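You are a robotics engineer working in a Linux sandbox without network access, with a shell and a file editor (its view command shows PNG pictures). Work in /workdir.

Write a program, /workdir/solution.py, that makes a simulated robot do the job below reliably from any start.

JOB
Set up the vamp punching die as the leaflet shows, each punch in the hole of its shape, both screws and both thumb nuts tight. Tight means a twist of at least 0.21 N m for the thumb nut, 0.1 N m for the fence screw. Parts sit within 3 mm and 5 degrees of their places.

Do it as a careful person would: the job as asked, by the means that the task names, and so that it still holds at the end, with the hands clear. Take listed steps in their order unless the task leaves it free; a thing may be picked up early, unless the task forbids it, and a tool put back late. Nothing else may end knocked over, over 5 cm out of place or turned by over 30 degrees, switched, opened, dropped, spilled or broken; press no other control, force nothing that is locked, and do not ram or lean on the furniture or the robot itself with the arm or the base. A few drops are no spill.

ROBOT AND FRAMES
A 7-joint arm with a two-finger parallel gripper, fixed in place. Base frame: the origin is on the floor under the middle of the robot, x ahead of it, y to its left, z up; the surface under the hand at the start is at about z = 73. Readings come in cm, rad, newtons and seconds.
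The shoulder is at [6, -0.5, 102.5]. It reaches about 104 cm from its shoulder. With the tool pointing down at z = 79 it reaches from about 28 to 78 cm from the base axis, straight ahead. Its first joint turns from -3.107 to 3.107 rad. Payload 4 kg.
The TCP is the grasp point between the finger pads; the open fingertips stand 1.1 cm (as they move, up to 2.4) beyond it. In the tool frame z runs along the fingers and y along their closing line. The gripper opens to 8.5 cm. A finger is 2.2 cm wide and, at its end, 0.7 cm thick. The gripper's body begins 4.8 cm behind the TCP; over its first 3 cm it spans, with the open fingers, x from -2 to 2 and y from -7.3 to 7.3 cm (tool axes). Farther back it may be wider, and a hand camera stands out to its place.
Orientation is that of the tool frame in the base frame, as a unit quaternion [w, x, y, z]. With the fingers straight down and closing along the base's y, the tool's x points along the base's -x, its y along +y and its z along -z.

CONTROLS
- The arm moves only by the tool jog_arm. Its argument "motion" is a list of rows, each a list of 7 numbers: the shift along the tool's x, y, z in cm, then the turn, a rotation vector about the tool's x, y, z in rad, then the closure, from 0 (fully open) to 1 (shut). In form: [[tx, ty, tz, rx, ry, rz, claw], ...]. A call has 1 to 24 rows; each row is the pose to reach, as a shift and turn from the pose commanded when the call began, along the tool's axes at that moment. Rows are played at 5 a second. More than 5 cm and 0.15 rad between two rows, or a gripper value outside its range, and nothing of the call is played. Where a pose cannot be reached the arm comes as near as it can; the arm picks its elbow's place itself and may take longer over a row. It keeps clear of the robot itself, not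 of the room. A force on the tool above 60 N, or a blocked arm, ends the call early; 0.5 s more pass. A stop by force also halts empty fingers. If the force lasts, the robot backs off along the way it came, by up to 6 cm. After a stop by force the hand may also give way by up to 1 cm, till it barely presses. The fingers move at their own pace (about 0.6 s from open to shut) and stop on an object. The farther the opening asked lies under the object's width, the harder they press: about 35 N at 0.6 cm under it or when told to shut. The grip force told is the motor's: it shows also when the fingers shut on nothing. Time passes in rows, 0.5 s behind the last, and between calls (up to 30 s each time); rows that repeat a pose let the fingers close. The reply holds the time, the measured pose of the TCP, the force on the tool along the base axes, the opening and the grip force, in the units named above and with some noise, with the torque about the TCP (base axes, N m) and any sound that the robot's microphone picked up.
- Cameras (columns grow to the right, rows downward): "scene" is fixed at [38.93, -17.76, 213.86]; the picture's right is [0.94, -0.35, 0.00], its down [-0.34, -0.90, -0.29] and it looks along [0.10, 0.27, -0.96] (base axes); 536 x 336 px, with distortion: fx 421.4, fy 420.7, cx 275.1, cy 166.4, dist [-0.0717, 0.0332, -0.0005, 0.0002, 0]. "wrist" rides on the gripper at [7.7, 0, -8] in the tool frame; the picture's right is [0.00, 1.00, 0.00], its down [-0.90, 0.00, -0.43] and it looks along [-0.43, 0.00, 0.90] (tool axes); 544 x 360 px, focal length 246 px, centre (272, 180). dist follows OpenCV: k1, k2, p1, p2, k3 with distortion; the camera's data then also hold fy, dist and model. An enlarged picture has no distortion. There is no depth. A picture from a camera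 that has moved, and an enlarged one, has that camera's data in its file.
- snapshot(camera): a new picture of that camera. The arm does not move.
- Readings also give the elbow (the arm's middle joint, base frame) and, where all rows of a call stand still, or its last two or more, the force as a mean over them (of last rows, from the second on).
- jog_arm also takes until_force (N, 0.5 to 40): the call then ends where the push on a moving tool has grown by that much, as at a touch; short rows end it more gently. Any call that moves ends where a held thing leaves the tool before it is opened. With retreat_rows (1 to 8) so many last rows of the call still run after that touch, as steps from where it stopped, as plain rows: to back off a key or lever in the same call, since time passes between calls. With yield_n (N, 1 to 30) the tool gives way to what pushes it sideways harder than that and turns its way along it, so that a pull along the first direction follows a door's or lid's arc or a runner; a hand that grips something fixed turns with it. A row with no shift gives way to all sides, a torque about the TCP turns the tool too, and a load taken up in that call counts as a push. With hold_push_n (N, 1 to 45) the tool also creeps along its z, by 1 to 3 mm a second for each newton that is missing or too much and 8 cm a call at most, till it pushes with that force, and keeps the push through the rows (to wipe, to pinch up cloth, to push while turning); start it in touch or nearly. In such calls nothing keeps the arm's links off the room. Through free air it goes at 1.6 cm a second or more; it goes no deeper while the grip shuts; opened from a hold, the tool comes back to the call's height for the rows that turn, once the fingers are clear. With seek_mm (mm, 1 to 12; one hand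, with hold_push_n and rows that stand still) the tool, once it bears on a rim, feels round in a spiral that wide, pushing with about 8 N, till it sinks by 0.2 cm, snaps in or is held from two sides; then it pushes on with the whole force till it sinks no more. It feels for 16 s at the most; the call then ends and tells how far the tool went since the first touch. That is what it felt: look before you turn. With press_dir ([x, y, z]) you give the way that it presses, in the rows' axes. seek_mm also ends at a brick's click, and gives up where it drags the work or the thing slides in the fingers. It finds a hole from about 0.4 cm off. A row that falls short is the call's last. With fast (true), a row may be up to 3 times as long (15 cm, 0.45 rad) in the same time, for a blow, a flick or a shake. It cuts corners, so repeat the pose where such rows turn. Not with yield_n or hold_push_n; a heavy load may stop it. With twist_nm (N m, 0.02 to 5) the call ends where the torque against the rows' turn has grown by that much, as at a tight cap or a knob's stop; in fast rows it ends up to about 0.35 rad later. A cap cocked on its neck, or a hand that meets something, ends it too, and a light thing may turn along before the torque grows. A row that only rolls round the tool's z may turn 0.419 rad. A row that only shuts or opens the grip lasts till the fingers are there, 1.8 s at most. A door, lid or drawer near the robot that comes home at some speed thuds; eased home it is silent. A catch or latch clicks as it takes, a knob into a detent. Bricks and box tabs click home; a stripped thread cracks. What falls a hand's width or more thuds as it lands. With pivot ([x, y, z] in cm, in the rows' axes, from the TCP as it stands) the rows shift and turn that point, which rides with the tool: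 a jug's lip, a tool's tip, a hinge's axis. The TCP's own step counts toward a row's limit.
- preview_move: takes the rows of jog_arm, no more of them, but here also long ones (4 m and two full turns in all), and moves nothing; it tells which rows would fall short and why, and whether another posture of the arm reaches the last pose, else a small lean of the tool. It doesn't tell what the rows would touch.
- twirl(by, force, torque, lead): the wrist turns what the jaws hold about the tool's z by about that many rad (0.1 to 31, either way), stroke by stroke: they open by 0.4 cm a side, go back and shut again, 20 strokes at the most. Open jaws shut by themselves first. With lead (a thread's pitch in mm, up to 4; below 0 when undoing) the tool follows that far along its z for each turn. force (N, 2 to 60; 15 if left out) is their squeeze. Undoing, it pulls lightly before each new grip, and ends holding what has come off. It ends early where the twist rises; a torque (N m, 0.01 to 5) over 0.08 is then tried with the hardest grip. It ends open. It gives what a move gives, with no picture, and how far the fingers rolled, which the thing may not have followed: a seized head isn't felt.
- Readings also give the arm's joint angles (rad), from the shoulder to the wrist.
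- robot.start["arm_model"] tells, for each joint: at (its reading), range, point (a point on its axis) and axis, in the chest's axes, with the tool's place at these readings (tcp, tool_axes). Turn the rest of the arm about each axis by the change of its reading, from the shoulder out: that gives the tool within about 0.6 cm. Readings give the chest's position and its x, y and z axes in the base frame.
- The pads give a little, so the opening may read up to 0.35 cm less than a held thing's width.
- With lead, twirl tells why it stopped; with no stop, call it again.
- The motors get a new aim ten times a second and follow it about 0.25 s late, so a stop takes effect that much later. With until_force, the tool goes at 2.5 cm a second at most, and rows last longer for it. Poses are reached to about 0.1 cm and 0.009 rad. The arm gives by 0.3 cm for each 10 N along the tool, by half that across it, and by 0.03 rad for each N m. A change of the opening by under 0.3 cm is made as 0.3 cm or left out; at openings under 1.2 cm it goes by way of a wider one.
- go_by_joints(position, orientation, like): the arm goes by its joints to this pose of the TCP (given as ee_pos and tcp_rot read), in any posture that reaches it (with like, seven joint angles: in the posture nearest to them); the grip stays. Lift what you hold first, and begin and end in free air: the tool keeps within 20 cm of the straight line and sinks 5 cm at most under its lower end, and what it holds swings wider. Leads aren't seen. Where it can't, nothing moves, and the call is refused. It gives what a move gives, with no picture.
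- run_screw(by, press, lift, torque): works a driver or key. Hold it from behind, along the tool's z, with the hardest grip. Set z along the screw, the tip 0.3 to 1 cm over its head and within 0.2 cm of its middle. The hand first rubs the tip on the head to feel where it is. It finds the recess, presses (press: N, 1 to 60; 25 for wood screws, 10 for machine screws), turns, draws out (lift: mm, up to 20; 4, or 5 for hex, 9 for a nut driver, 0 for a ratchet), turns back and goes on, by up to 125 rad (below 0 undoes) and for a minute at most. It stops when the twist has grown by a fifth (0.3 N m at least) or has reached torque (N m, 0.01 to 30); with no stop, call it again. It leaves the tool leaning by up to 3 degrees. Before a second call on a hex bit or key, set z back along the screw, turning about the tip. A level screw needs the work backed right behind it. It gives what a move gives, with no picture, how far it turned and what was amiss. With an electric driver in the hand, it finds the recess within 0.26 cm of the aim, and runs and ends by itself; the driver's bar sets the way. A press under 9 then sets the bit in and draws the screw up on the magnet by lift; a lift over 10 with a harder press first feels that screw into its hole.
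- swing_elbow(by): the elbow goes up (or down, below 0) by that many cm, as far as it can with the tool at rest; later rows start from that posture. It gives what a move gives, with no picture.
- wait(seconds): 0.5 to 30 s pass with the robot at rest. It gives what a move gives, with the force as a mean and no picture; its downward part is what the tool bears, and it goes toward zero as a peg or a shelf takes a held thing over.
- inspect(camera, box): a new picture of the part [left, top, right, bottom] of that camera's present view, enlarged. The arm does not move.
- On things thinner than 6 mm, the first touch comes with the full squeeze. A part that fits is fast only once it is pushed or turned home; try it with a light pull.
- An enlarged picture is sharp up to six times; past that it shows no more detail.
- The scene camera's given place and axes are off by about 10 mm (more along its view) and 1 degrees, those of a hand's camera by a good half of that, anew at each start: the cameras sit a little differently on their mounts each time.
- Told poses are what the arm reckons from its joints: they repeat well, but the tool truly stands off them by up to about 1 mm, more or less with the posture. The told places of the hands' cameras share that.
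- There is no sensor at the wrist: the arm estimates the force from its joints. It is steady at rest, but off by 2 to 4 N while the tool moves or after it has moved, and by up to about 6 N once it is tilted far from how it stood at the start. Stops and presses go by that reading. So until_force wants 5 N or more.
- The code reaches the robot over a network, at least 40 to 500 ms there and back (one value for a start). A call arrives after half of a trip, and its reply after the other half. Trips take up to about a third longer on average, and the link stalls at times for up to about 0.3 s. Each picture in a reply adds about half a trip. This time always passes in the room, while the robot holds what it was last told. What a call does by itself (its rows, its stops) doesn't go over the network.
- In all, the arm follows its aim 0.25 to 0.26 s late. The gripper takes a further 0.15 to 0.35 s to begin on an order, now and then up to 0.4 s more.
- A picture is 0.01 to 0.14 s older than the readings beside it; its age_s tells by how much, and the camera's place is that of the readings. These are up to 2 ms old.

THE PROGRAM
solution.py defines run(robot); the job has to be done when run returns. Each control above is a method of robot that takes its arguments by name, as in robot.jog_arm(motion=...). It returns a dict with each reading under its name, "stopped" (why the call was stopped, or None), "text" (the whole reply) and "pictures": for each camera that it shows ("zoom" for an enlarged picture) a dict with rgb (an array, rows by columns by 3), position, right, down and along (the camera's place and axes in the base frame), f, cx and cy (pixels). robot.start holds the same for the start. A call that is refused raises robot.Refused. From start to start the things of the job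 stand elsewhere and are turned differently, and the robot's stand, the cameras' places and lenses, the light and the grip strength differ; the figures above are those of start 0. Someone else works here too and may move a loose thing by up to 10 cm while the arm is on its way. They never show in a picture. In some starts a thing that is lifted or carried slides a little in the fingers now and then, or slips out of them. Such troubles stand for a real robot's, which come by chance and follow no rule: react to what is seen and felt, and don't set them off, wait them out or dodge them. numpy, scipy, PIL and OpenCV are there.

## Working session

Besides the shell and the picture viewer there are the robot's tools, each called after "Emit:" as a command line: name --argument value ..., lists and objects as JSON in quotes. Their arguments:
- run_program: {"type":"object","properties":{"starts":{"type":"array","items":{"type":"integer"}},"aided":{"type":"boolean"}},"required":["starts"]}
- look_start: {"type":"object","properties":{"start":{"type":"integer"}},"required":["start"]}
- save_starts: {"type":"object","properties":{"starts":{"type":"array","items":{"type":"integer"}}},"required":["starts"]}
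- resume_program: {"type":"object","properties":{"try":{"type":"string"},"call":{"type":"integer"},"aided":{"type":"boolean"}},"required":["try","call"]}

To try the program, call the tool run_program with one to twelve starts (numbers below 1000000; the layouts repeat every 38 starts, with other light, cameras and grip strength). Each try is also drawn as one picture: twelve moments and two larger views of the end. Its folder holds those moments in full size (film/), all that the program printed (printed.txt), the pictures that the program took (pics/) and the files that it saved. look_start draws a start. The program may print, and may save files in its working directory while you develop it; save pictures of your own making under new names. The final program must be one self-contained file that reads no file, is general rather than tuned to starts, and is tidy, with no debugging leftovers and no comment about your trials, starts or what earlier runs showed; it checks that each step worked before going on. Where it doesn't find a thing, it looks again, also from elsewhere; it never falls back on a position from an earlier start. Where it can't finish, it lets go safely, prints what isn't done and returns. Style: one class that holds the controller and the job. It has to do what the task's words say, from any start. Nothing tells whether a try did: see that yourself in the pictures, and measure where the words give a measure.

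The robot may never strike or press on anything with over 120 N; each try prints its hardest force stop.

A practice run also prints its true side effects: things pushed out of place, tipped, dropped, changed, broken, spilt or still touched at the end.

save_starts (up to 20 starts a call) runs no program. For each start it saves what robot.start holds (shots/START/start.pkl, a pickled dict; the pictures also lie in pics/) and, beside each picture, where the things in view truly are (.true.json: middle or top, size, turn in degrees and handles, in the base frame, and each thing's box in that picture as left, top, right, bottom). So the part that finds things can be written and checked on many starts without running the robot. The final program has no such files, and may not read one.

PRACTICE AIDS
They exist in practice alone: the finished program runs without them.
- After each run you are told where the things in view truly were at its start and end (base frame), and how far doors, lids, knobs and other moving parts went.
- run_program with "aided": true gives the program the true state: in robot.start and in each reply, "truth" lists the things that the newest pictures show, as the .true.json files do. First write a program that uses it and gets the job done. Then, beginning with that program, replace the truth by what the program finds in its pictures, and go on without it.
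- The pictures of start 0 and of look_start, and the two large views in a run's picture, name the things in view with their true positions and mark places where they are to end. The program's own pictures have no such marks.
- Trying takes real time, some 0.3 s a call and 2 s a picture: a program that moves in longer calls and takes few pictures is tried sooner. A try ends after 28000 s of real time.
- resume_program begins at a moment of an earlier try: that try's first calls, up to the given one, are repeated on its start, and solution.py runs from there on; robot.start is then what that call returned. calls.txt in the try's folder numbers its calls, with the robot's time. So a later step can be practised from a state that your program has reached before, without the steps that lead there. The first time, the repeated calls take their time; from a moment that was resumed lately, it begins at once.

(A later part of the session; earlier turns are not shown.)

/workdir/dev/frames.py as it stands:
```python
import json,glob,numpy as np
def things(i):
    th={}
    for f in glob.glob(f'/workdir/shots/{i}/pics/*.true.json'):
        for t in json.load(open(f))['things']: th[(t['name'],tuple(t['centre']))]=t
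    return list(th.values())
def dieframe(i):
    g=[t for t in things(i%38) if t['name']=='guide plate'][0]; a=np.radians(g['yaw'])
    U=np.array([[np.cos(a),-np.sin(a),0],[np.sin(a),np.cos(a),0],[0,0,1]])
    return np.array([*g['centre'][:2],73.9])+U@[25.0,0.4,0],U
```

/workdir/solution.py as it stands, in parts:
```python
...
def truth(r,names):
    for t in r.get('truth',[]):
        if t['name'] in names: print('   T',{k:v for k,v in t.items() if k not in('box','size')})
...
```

View /workdir/m0.png

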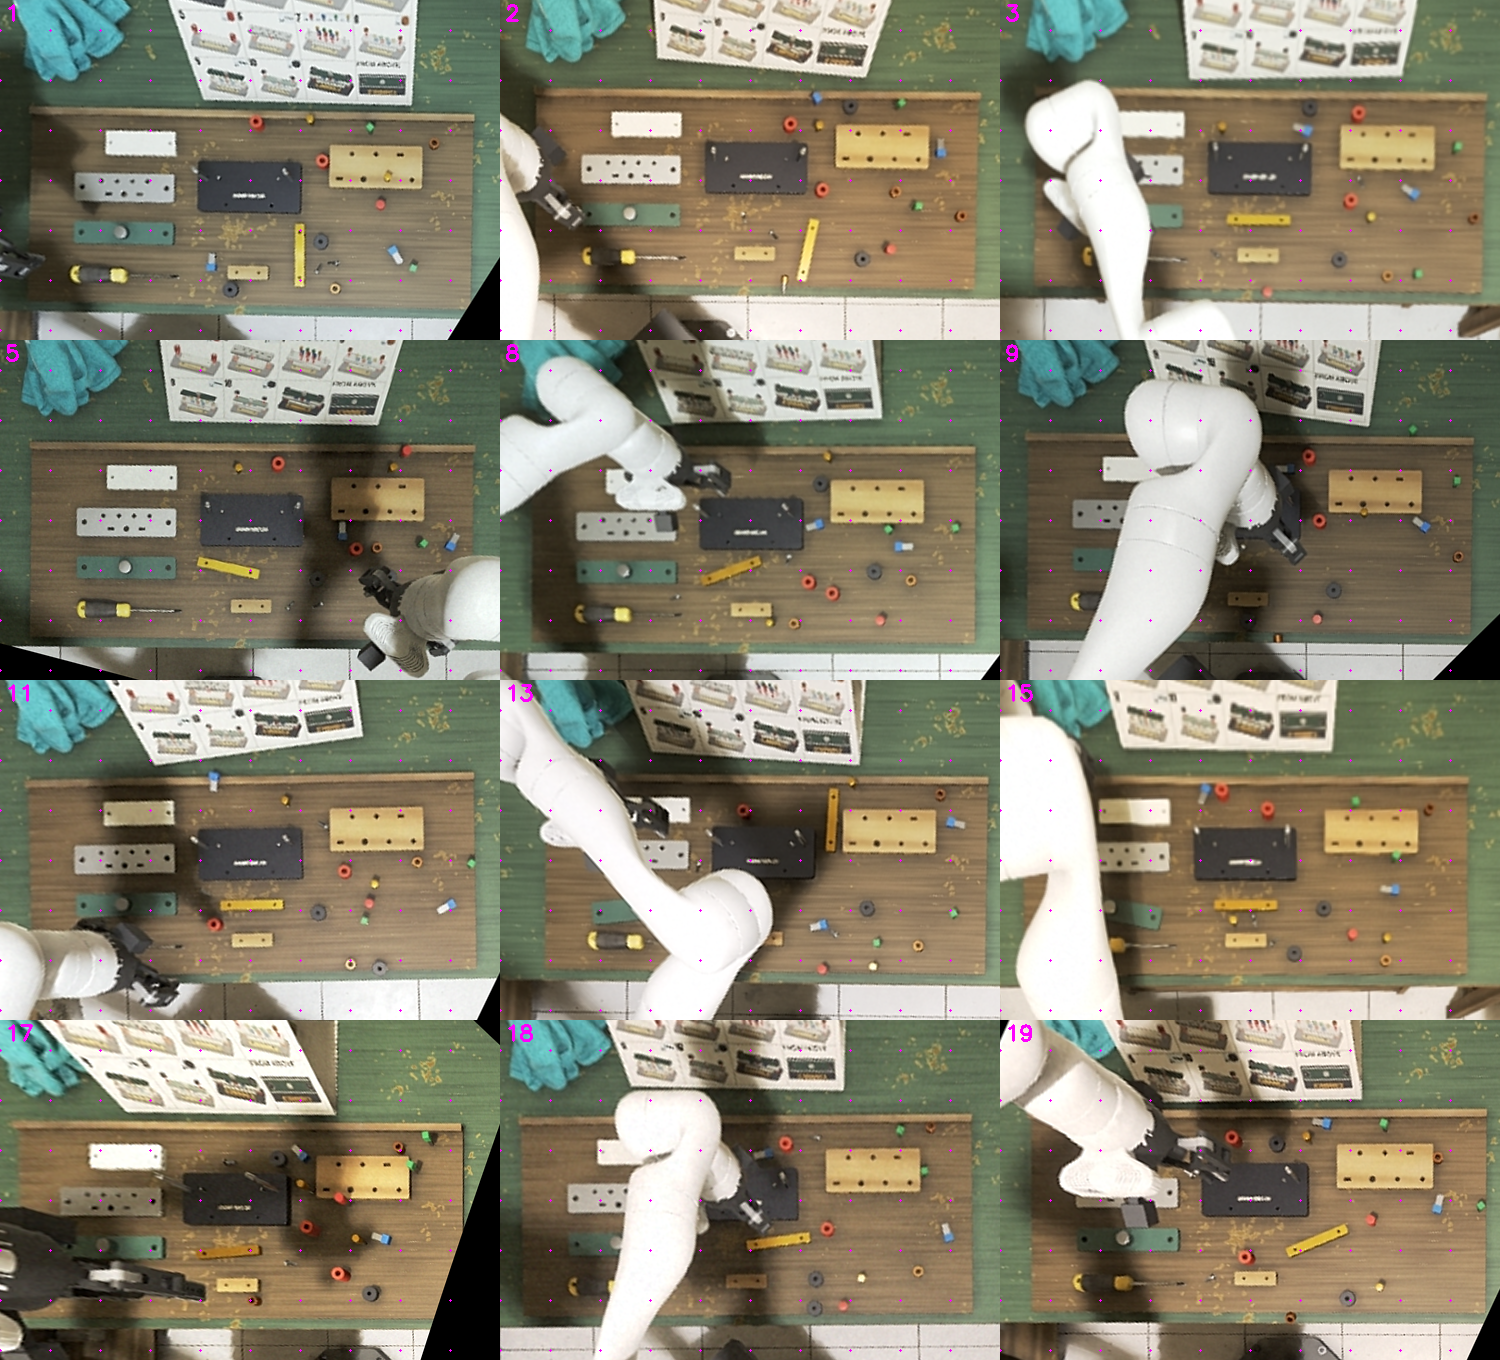

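```bash
cd /workdir
cat > dev/motion0.py <<'EOF'
import numpy as np, cv2, pickle, time
from scipy.spatial.transform import Rotation as Rot
np.set_printoptions(precision=3,suppress=True,linewidth=160)
UP=np.array([0,0,1.]); DOWN=np.diag([-1.,1,-1])
def turn(v): return cv2.Rodrigues(np.asarray(v,float))[0]
def rotvec(R): return Rot.from_matrix(R).as_rotvec()
def Rz(a): return turn([0,0,a])
def Ry(a): return turn([0,a,0])
def wrap(a): return (a+np.pi)%(2*np.pi)-np.pi
def hand(yaw,pitch=0): return Rz(yaw)@DOWN@Ry(pitch)
def lean_of(R):
    z=R[:,2]; ax=np.cross(-UP,z); n=np.linalg.norm(ax)
    lean=ax/max(n,1e-9)*np.arctan2(n,-z[2]); M=turn(-lean)@R@DOWN
    return lean,np.arctan2(M[1,0],M[0,0])
def ik(p,R):
    W=np.array(p)-30.95*R[:,2]-[6,0,102.5]; a,b=42.08,31.44; d=np.linalg.norm(W)
    if d>a+b: return None
    q4=np.arccos((d*d-a*a-b*b)/(2*a*b)); q1=np.arctan2(W[1],W[0])
    q2=np.arccos(W[2]/d)-np.arctan2(b*np.sin(q4),a+b*np.cos(q4))
    M=(Rz(q1)@Ry(q2+q4)).T@R@np.diag([-1,-1,1.])
    return np.array([q1,q2,0,q4,-np.arctan2(M[1,2],M[0,2]),np.arccos(M[2,2]),-np.arctan2(M[2,1],-M[2,0])])
CAM=np.array([7.73,-0.07,-7.94]); CAX=np.c_[[0,1,0],[-0.9026,0,-0.4305],[-0.4305,0,0.9026]]
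class A:
    def __init__(s,robot):
        s.r=robot; s.claw=0; s.upd(robot.start); s.sync(); s.log=[]
    def sync(s): s.cp=s.p.copy(); s.cR=s.R.copy()
    def upd(s,r):
        if 'ee_pos' in r:
            s.last=r; s.p=np.array(r['ee_pos']); s.R=Rot.from_quat(r['tcp_rot'],scalar_first=True).as_matrix(); s.q=np.array(r['joint angles'])
        return r
    def play(s,poses,**kw):
        while poses:
            rows=[]
            for p,R in poses[:24]:
                w=rotvec(s.cR.T@R)
                if rows and np.linalg.norm(w)>2.9: break
                rows.append([*(s.cR.T@(p-s.cp)),*w,s.claw])
            r=s.upd(s.r.jog_arm(motion=rows,**kw))
            if r['stopped'] or 'out of reach' in r['text']: print('STOP',r['text']); s.sync(); return r
            s.cp,s.cR=poses[len(rows)-1]; poses=poses[len(rows):]
        return r
    def path(s,p,R,astep=0.14):
        def co(p,R):
            lean,yaw=lean_of(R); az=np.arctan2(p[1],p[0]-6)
            return np.r_[np.hypot(p[0]-6,p[1]),az,p[2],Rz(-az)@lean,wrap(yaw-az-np.pi)]
        def po(c): return np.array([6+c[0]*np.cos(c[1]),c[0]*np.sin(c[1]),c[2]]),turn(Rz(c[1])@c[3:6])@hand(c[6]+c[1]+np.pi)
        a,b=co(s.cp,s.cR),co(p,R); j=s.q[6]+s.q[4]*np.cos(s.q[5])
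        if abs(a[6])>2 and a[6]*s.q[6]<0: a[6]-=np.sign(a[6])*2*np.pi
        n=1
        while True:
            P=[po(a+(b-a)*i/n) for i in range(n+1)]
            k=max(max(np.linalg.norm(x[0]-y[0])/4.8,np.linalg.norm(rotvec(x[1].T@y[1]))/astep) for x,y in zip(P,P[1:]))
            if k<=1: return P[1:]
            n=max(n+1,int(n*k))
    def move(s,p,R,hold=2,astep=0.14,**kw):
        P=s.path(np.array(p,float),R,astep); return s.play(P+P[-1:]*hold,**kw)
    def grip(s,w):
        s.claw=float(np.clip(1-w/8.5,0,1)); return s.upd(s.r.jog_arm(motion=[[0]*6+[s.claw]]))
    def snap(s,tag,box=None):
        r=s.r.snapshot(camera='wrist') if box is None else s.r.inspect(camera='wrist',box=box)
        pic=dict(list(r['pictures'].values())[0],ee=s.p.copy(),R=s.R.copy(),w=s.last['grip_width'],q=s.q,box=box,tag=tag,truth=r.get('truth'))
        s.log.append(pic); return pic
    def px(s,t):
        c=CAX.T@(s.R.T@(np.array(t)-s.p)-CAM); return 272+245.7*c[0]/c[2],180+245.7*c[1]/c[2]
    def zoom(s,tag,u,v,z):
        w,h=272/z,180/z; u=np.clip(u,w,544-w); v=np.clip(v,h,360-h)
        return s.snap(tag,[float(u-w),float(v-h),float(u+w),float(v+h)])
    def save(s): pickle.dump(s.log,open('log.pkl','wb'))
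EOF
cat dev/motion0.py > solution.py; cat >> solution.py <<'EOF'
def run(robot):
    a=A(robot); t0=time.time()
    try: collect(robot,a)
    finally:
        a.save(); open('times.txt','w').write('%f %f'%(t0,time.time()))
def collect(robot,a):
    g=[t for t in robot.start['truth'] if t['name']=='guide plate'][0]; b=np.radians(g['yaw']); U=Rz(b)
    o=np.array([*g['centre'][:2],73.9])+U@[25.0,0.4,0]
    f=open('info.txt','w')
    def view(cam,yaw,pitch,**kw):
        R=hand(b-np.pi/2+np.radians(yaw),np.radians(pitch)); p=o+U@cam-R@CAM; t=a.last['time_s']
        if a.q[1]<0:
            a.upd(robot.go_by_joints(position=list(p),orientation=list(Rot.from_matrix(R).as_quat(scalar_first=True)),like=list(ik(p,R)))); a.sync()
        a.move(p,R,**kw); print(cam,'dt',round(a.last['time_s']-t,1),a.q,ik(p,R),a.p-p,file=f)
    def tiles(tag,us):
        for v in (60,165):
            for u in us: a.zoom(tag,u,v,2.7)
    a.claw=1-7/8.5
    view([-18,4,35],0,10,astep=0.43,fast=True)
    a.snap('wide'); a.zoom('finger',272,255,2.2)
    a.grip(1.2); a.zoom('finger',272,245,4.5); tiles('survey',(180,364))
    view([6,4,35],0,10); a.snap('wide'); tiles('survey',(100,272,444))
    view([28,0,33],0,17); a.snap('wide'); tiles('survey',(180,364))
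    a.grip(4.2); a.zoom('finger',272,250,3.2)
    for yaw,pitch,d in ((-80,0,22),(0,0,20),(80,0,22),(30,35,26)):
        R=hand(b-np.pi/2+np.radians(yaw),np.radians(pitch))
        view(np.array([0,0,3])-d*U.T@R@CAX[:,2]+U.T@R@CAX[:,1]*2,yaw,pitch); a.zoom('die',*a.px(o+[0,0,3]),1.6)
    a.zoom('finger',272,250,3.2)
    f.close()
EOF
```

```text
(no output)
```

Emit:
run_program --starts '[2,9,11,13,16,19]' --aided true

```text
start 2: the program ran to its end; ended at 26 s after 34 calls; force stops 0; side effects: none; picture: runs/016_start2/film.png
truly, at the start (base frame, cm): nylon pad middle [39.6, 50.2, 74.4], turned -45.0 degrees; brass fence middle [45.2, 9.7, 74.4], turned -146.0 degrees; guide plate middle [31.1, 46.0, 74.4], turned -45.0 degrees; strike plate middle [24.7, 39.6, 75.1], turned -45.0 degrees; round punch middle [37.0, 8.0, 74.4], turned -109.0 degrees; round punch middle [63.2, 25.6, 75.7], turned -72.0 degrees; diamond punch middle [66.1, 0.9, 75.7], turned 129.0 degrees; diamond punch middle [77.6, 17.6, 75.7], turned -98.0 degrees; slot punch middle [66.6, 29.8, 75.7], turned -103.0 degrees; slot punch middle [78.3, 5.9, 74.5], turned -43.0 degrees; large punch middle [56.4, -1.4, 75.7], turned -52.0 degrees; rubber spring middle [55.3, 16.3, 75.1], turned 92.0 degrees; bronze bush middle [65.7, 5.9, 74.6], turned 128.0 degrees; rubber spring middle [59.8, 29.9, 75.1], turned -99.0 degrees; bronze bush middle [71.7, -6.8, 74.6], turned -139.0 degrees; thumb nut middle [71.0, 24.3, 74.7], turned 151.0 degrees
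truly, at the end (base frame, cm): nylon pad middle [39.6, 50.2, 74.4], turned -45.0 degrees; brass fence middle [45.2, 9.7, 74.4], turned -146.0 degrees; guide plate middle [31.1, 46.0, 74.4], turned -45.0 degrees; strike plate middle [24.7, 39.6, 75.1], turned -45.0 degrees; round punch middle [37.0, 8.0, 74.4], turned -109.0 degrees; round punch middle [63.2, 25.6, 75.7], turned -72.0 degrees; diamond punch middle [66.1, 0.9, 75.7], turned 129.0 degrees; diamond punch middle [77.6, 17.6, 75.7], turned -98.0 degrees; slot punch middle [66.6, 29.8, 75.7], turned -103.0 degrees; slot punch middle [78.3, 5.9, 74.5], turned -43.0 degrees; rubber spring middle [55.3, 16.3, 75.1], turned 92.0 degrees; bronze bush middle [65.7, 5.9, 74.6], turned 128.0 degrees; rubber spring middle [59.8, 29.9, 75.1], turned -99.0 degrees; bronze bush middle [71.7, -6.8, 74.6], turned -139.0 degrees; thumb nut middle [71.0, 24.3, 74.7], turned 151.0 degrees; fence screw middle [40.6, 23.3, 74.3], turned 177.0 degrees

start 9: the program ran to its end; ended at 29 s after 34 calls; force stops 0; side effects: none; picture: runs/016_start9/film.png
truly, at the start (base frame, cm): nylon pad middle [36.1, 53.7, 74.4], turned -45.0 degrees; brass fence middle [50.3, 41.6, 74.4], turned 126.0 degrees; guide plate middle [27.6, 49.5, 74.4], turned -45.0 degrees; strike plate middle [21.2, 43.1, 75.1], turned -45.0 degrees; round punch middle [61.6, 15.8, 75.7], turned -103.0 degrees; round punch middle [42.0, 46.2, 75.7], turned 37.0 degrees; diamond punch middle [78.7, 7.5, 75.7], turned 44.0 degrees; diamond punch middle [79.8, 20.8, 74.8], turned 1.0 degrees; slot punch middle [56.9, 33.4, 74.5], turned 45.0 degrees; slot punch middle [68.5, 6.8, 74.5], turned 10.0 degrees; large punch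 middle [40.6, 7.3, 75.7], turned 147.0 degrees; rubber spring middle [54.4, 21.0, 75.1], turned -132.0 degrees; bronze bush middle [32.2, 10.5, 73.9], turned 140.0 degrees; rubber spring middle [61.7, 31.5, 75.1], turned -159.0 degrees; bronze bush middle [69.2, -3.1, 74.6], turned -61.0 degrees; thumb nut middle [46.9, 9.4, 74.7], turned -12.0 degrees
truly, at the end (base frame, cm): nylon pad middle [36.1, 53.7, 74.4], turned -45.0 degrees; brass fence middle [50.3, 41.6, 74.4], turned 126.0 degrees; guide plate middle [27.6, 49.5, 74.4], turned -45.0 degrees; strike plate middle [21.2, 43.1, 75.1], turned -45.0 degrees; round punch middle [61.6, 15.8, 75.7], turned -103.0 degrees; round punch middle [42.0, 46.2, 75.7], turned 37.0 degrees; diamond punch middle [78.7, 7.5, 75.7], turned 44.0 degrees; diamond punch middle [79.8, 20.8, 74.8], turned 1.0 degrees; slot punch middle [56.9, 33.4, 74.5], turned 45.0 degrees; slot punch middle [68.5, 6.8, 74.5], turned 10.0 degrees; large punch middle [40.6, 7.3, 75.7], turned 147.0 degrees; rubber spring middle [54.4, 21.0, 75.1], turned -132.0 degrees; rubber spring middle [61.7, 31.5, 75.1], turned -159.0 degrees; bronze bush middle [69.2, -3.1, 74.6], turned -61.0 degrees; thumb nut middle [46.9, 9.4, 74.7], turned -12.0 degrees; fence screw middle [39.4, 28.3, 74.3], turned 116.0 degrees

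start 11: the program ran to its end; ended at 26 s after 34 calls; force stops 0; side effects: none; picture: runs/016_start11/film.png
truly, at the start (base frame, cm): nylon pad middle [43.1, 60.8, 74.4], turned -45.0 degrees; brass fence middle [45.6, 32.2, 74.4], turned -45.0 degrees; guide plate middle [34.6, 56.6, 74.4], turned -45.0 degrees; strike plate middle [28.3, 50.2, 75.1], turned -45.0 degrees; round punch middle [65.3, 17.3, 75.7], turned 72.0 degrees; round punch middle [64.9, 40.9, 75.7], turned -116.0 degrees; diamond punch middle [81.2, 6.5, 75.7], turned 7.0 degrees; diamond punch middle [58.8, 13.7, 75.7], turned 118.0 degrees; slot punch middle [57.9, 54.1, 75.3], turned 124.0 degrees; slot punch middle [72.1, 4.2, 74.5], turned 73.0 degrees; large punch middle [61.9, 15.3, 75.7], turned 39.0 degrees; rubber spring middle [63.1, 23.3, 75.1], turned -112.0 degrees; bronze bush middle [50.8, 9.9, 74.6], turned -125.0 degrees; rubber spring middle [37.9, 34.5, 75.1], turned 128.0 degrees; bronze bush middle [74.4, 14.4, 74.6], turned -126.0 degrees; thumb nut middle [53.6, 21.5, 74.7], turned 110.0 degrees
truly, at the end (base frame, cm): nylon pad middle [43.1, 60.8, 74.4], turned -45.0 degrees; brass fence middle [45.6, 32.2, 74.4], turned -45.0 degrees; guide plate middle [34.6, 56.6, 74.4], turned -45.0 degrees; strike plate middle [28.3, 50.2, 75.1], turned -45.0 degrees; round punch middle [64.9, 40.9, 75.7], turned -116.0 degrees; diamond punch middle [81.2, 6.5, 75.7], turned 7.0 degrees; slot punch middle [57.9, 54.1, 75.3], turned 124.0 degrees; slot punch middle [72.1, 4.2, 74.5], turned 73.0 degrees; large punch middle [61.9, 15.3, 75.7], turned 39.0 degrees; rubber spring middle [63.1, 23.3, 75.1], turned -112.0 degrees; bronze bush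 middle [50.8, 9.9, 74.6], turned -125.0 degrees; rubber spring middle [37.9, 34.5, 75.1], turned 128.0 degrees; bronze bush middle [74.4, 14.4, 74.6], turned -126.0 degrees; thumb nut middle [53.6, 21.5, 74.7], turned 110.0 degrees; fence screw middle [41.0, 40.7, 74.3], turned -118.0 degrees; thumb nut middle [54.1, 5.2, 74.7], turned 147.0 degrees

start 13: the program ran to its end; ended at 32 s after 35 calls; force stops 0; side effects: none; picture: runs/016_start13/film.png
truly, at the start (base frame, cm): nylon pad middle [58.5, 12.5, 74.4], turned -90.0 degrees; brass fence middle [56.7, -23.1, 74.4], turned 177.0 degrees; guide plate middle [49.5, 15.5, 74.4], turned -90.0 degrees; strike plate middle [38.7, 15.1, 75.1], turned 96.0 degrees; round punch middle [63.2, -27.3, 75.7], turned 28.0 degrees; diamond punch middle [31.9, -32.6, 75.7], turned -83.0 degrees; slot punch middle [35.6, -20.5, 74.5], turned 15.0 degrees; slot punch middle [56.2, -47.8, 74.5], turned 166.0 degrees; large punch middle [26.6, -22.0, 75.7], turned 2.0 degrees; rubber spring middle [57.9, -5.7, 75.1], turned 96.0 degrees; bronze bush middle [61.8, -44.5, 74.6], turned 134.0 degrees; rubber spring middle [37.8, -7.0, 75.1], turned -113.0 degrees; bronze bush middle [31.8, -40.6, 74.6], turned -150.0 degrees; thumb nut middle [39.1, -30.3, 74.7], turned -96.0 degrees; fence screw middle [34.3, -23.5, 74.3], turned 112.0 degrees; thumb nut middle [31.7, -3.2, 74.7], turned 84.0 degrees
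truly, at the end (base frame, cm): nylon pad middle [58.5, 12.5, 74.4], turned -90.0 degrees; brass fence middle [56.7, -23.1, 74.4], turned 177.0 degrees; guide plate middle [49.5, 15.5, 74.4], turned -90.0 degrees; strike plate middle [38.7, 15.1, 75.1], turned 96.0 degrees; round punch middle [63.2, -27.3, 75.7], turned 28.0 degrees; slot punch middle [35.6, -20.5, 74.5], turned 15.0 degrees; slot punch middle [56.2, -47.8, 74.5], turned 166.0 degrees; large punch middle [26.6, -22.0, 75.7], turned 2.0 degrees; rubber spring middle [57.9, -5.7, 75.1], turned 96.0 degrees; bronze bush middle [61.8, -44.5, 74.6], turned 134.0 degrees; rubber spring middle [37.8, -7.0, 75.1], turned -113.0 degrees; bronze bush middle [31.8, -40.6, 74.6], turned -150.0 degrees; thumb nut middle [39.1, -30.3, 74.7], turned -96.0 degrees; thumb nut middle [31.7, -3.2, 74.7], turned 84.0 degrees; fence screw middle [47.1, 3.9, 74.3], turned 108.0 degrees; die base middle [50.0, -9.5, 78.2], turned -90.0 degrees

start 16: the program ran to its end; ended at 25 s after 35 calls; force stops 0; side effects: none; picture: runs/016_start16/film.png
truly, at the start (base frame, cm): nylon pad middle [58.5, 2.5, 74.4], turned -90.0 degrees; brass fence middle [37.4, -14.5, 74.4], turned 156.0 degrees; guide plate middle [49.5, 5.5, 74.4], turned -90.0 degrees; strike plate middle [40.5, 5.5, 75.1], turned -90.0 degrees; round punch middle [66.3, -52.4, 74.8], turned 122.0 degrees; round punch middle [62.6, -29.6, 75.7], turned 157.0 degrees; diamond punch middle [32.0, -54.6, 75.7], turned -12.0 degrees; diamond punch middle [61.0, -44.1, 75.7], turned 111.0 degrees; slot punch middle [59.3, -28.9, 74.5], turned -10.0 degrees; slot punch middle [39.4, -58.7, 74.5], turned -139.0 degrees; large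 punch middle [30.9, -51.2, 75.7], turned 56.0 degrees; rubber spring middle [57.5, -34.1, 75.1], turned 159.0 degrees; bronze bush middle [42.6, -44.6, 74.6], turned -146.0 degrees; rubber spring middle [34.8, -32.2, 75.1], turned -86.0 degrees; bronze bush middle [60.5, -56.4, 74.6], turned -92.0 degrees; thumb nut middle [39.4, -32.8, 74.7], turned -25.0 degrees
truly, at the end (base frame, cm): nylon pad middle [58.5, 2.5, 74.4], turned -90.0 degrees; brass fence middle [37.4, -14.5, 74.4], turned 156.0 degrees; guide plate middle [49.5, 5.5, 74.4], turned -90.0 degrees; strike plate middle [40.5, 5.5, 75.1], turned -90.0 degrees; round punch middle [66.3, -52.4, 74.8], turned 122.0 degrees; round punch middle [62.6, -29.6, 75.7], turned 157.0 degrees; diamond punch middle [61.0, -44.1, 75.7], turned 111.0 degrees; slot punch middle [59.3, -28.9, 74.5], turned -10.0 degrees; slot punch middle [39.4, -58.7, 74.5], turned -139.0 degrees; large punch middle [30.9, -51.2, 75.7], turned 56.0 degrees; rubber spring middle [57.5, -34.1, 75.1], turned 159.0 degrees; bronze bush middle [42.6, -44.6, 74.6], turned -146.0 degrees; rubber spring middle [34.8, -32.2, 75.1], turned -86.0 degrees; bronze bush middle [60.5, -56.4, 74.6], turned -92.0 degrees; thumb nut middle [39.4, -32.8, 74.7], turned -25.0 degrees; fence screw middle [34.7, -25.3, 74.3], turned 141.0 degrees

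start 19: the program ran to its end; ended at 28 s after 35 calls; force stops 0; side effects: none; picture: runs/016_start19/film.png
truly, at the start (base frame, cm): nylon pad middle [58.5, 7.5, 74.4], turned -90.0 degrees; brass fence middle [40.3, -26.4, 74.4], turned -67.0 degrees; guide plate middle [49.5, 10.5, 74.4], turned -90.0 degrees; strike plate middle [40.5, 10.5, 75.1], turned -90.0 degrees; round punch middle [31.1, -38.8, 75.7], turned -23.0 degrees; round punch middle [59.3, -25.0, 75.7], turned -80.0 degrees; diamond punch middle [46.3, -57.7, 75.7], turned 129.0 degrees; diamond punch middle [61.7, -39.5, 75.7], turned 162.0 degrees; slot punch middle [63.0, -27.2, 74.5], turned -11.0 degrees; slot punch middle [47.5, -49.8, 74.5], turned -103.0 degrees; large punch middle [43.7, -37.1, 75.7], turned 102.0 degrees; rubber spring middle [59.6, -10.5, 75.1], turned 179.0 degrees; bronze bush middle [25.5, -21.2, 74.1], turned 111.0 degrees; rubber spring middle [36.9, -13.0, 75.1], turned 41.0 degrees; bronze bush middle [56.1, -49.6, 74.6], turned 67.0 degrees; thumb nut middle [58.8, -18.7, 74.7], turned -159.0 degrees
truly, at the end (base frame, cm): nylon pad middle [58.5, 7.5, 74.4], turned -90.0 degrees; brass fence middle [40.3, -26.4, 74.4], turned -67.0 degrees; guide plate middle [49.5, 10.5, 74.4], turned -90.0 degrees; strike plate middle [40.5, 10.5, 75.1], turned -90.0 degrees; round punch middle [31.1, -38.8, 75.7], turned -23.0 degrees; round punch middle [59.3, -25.0, 75.7], turned -80.0 degrees; diamond punch middle [46.3, -57.7, 75.7], turned 129.0 degrees; diamond punch middle [61.7, -39.5, 75.7], turned 162.0 degrees; slot punch middle [63.0, -27.2, 74.5], turned -11.0 degrees; slot punch middle [47.5, -49.8, 74.5], turned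 -103.0 degrees; large punch middle [43.7, -37.1, 75.7], turned 102.0 degrees; rubber spring middle [59.6, -10.5, 75.1], turned 179.0 degrees; bronze bush middle [25.5, -21.2, 74.1], turned 111.0 degrees; bronze bush middle [56.1, -49.6, 74.6], turned 67.0 degrees; thumb nut middle [58.8, -18.7, 74.7], turned -159.0 degrees; fence screw middle [53.4, -1.4, 74.3], turned -1.0 degrees
```

```bash
cd /workdir; for d in $(ls -d runs/* | tail -6); do echo $d $(cat $d/times.txt) $(tail -1 $d/calls.txt); done; cat runs/*_start13/info.txt runs/*_start11/info.txt
```

```text
runs/016_start11 1798943538.838789 1798943572.022749 34 25.5 s inspect
runs/016_start13 1798943538.865857 1798943575.777477 35 32.3 s inspect
runs/016_start16 1798943519.580614 1798943556.499777 35 25.1 s inspect
runs/016_start19 1798943521.032441 1798943558.061685 35 27.6 s inspect
runs/016_start2 1798943521.005675 1798943556.666467 34 25.7 s inspect
runs/016_start9 1798943520.014056 1798943561.293095 34 28.5 s inspect
[-18, 4, 35] dt 9.4 [ 0.265  0.211  0.051  1.798  0.031  0.967 -0.232] [ 0.228  0.211  0.     1.801  0.048  0.96  -0.252] [-0.016 -0.05   0.072]
[6, 4, 35] dt 3.0 [-0.26   0.26   0.188  1.735 -0.143  1.     0.51 ] [-0.405  0.26   0.     1.735 -0.082  0.987  0.445] [-0.016 -0.02   0.082]
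[28, 0, 33] dt 3.1 [-0.806  0.476  0.154  1.532 -0.377  0.988  1.122] [-0.901  0.479  0.     1.525 -0.282  0.969  1.041] [-0.079  0.03  -0.007]
[ 7.549  1.331 23.718] dt 3.4 [ 0.147  0.518  0.527  1.749 -0.305  0.955 -0.895] [-0.212  0.49   0.     1.731 -0.     0.921 -1.184] [-0.06  -0.001  0.002]
[-0.     6.805 21.913] dt 3.1 [-0.119  0.501  0.143  1.785 -0.086  0.86   0.3  ] [-0.219  0.502  0.     1.782 -0.     0.858  0.219] [0.005 0.02  0.007]
[-7.549  1.331 23.718] dt 3.2 [-0.356  0.504 -0.202  1.719  0.122  0.929  1.503] [-0.214  0.493  0.     1.725 -0.     0.924  1.611] [ 0.002  0.005 -0.008]
[ 3.132 -5.425 28.313] dt 2.7 [-1.18   0.361 -0.469  2.204 -0.829  0.583  1.969] [-0.805  0.32   0.     2.215 -1.004  0.721  2.146] [-0.06   0.052  0.024]
[-18, 4, 35] dt 3.0 [ 1.607  0.929  1.442  1.216 -0.991  1.524  0.387] [ 1.021  0.603  0.     1.19   0.044  1.179 -0.249] [ 0.017  0.036 -0.008]
[6, 4, 35] dt 2.9 [ 1.159  0.885  1.372  1.232 -0.991  1.518  0.812] [ 0.576  0.595  0.     1.204 -0.039  1.172  0.222] [-0.013 -0.064  0.002]
[28, 0, 33] dt 3.1 [ 0.677  0.929  1.246  1.171 -1.138  1.456  1.185] [ 0.165  0.692  0.     1.144 -0.195  1.07   0.694] [ 0.037 -0.091 -0.017]
[ 7.549  1.331 23.718] dt 3.3 [ 1.196  1.152  1.431  1.101 -1.131  1.639 -0.721] [ 0.701  0.83   0.     1.073 -0.     1.238 -1.311] [ 0.002 -0.005 -0.008]
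[ 0.     6.805 21.913] dt 3.2 [ 1.187  1.089  1.258  1.168 -1.007  1.504  0.67 ] [ 0.697  0.827  0.     1.141 -0.     1.173  0.088] [ 0.034 -0.061 -0.063]
[-7.549  1.331 23.718] dt 3.1 [ 1.115  0.993  1.042  1.093 -0.815  1.445  1.946] [ 0.699  0.834  0.     1.065 -0.     1.242  1.483] [-0.005 -0.043  0.012]
[ 3.132 -5.425 28.313] dt 2.8 [ 0.986  0.682  0.993  1.887 -1.386  1.124  1.997] [ 0.343  0.51   0.     1.862 -0.953  0.617  1.724] [ 0.023 -0.059  0.014]
```

```bash
cd /workdir && ls && ls dev runs
```

```text
dev
explib.py
m0.png
m1.png
pics
runs
shots
solution.py
start0
dev:
cal.py
explib.py
frames.py
handpic.py
kin.py
meas.py
mont.py
motion0.py
rect.py

runs:
002_start1
003_start0
004_start0
005_start0
006_start0
007_start0
008_start0
009_start0
010_start0
011_start16
012_start0
013_start0
014_start0
015_start0
016_start11
016_start13
016_start16
016_start19
016_start2
016_start9
```

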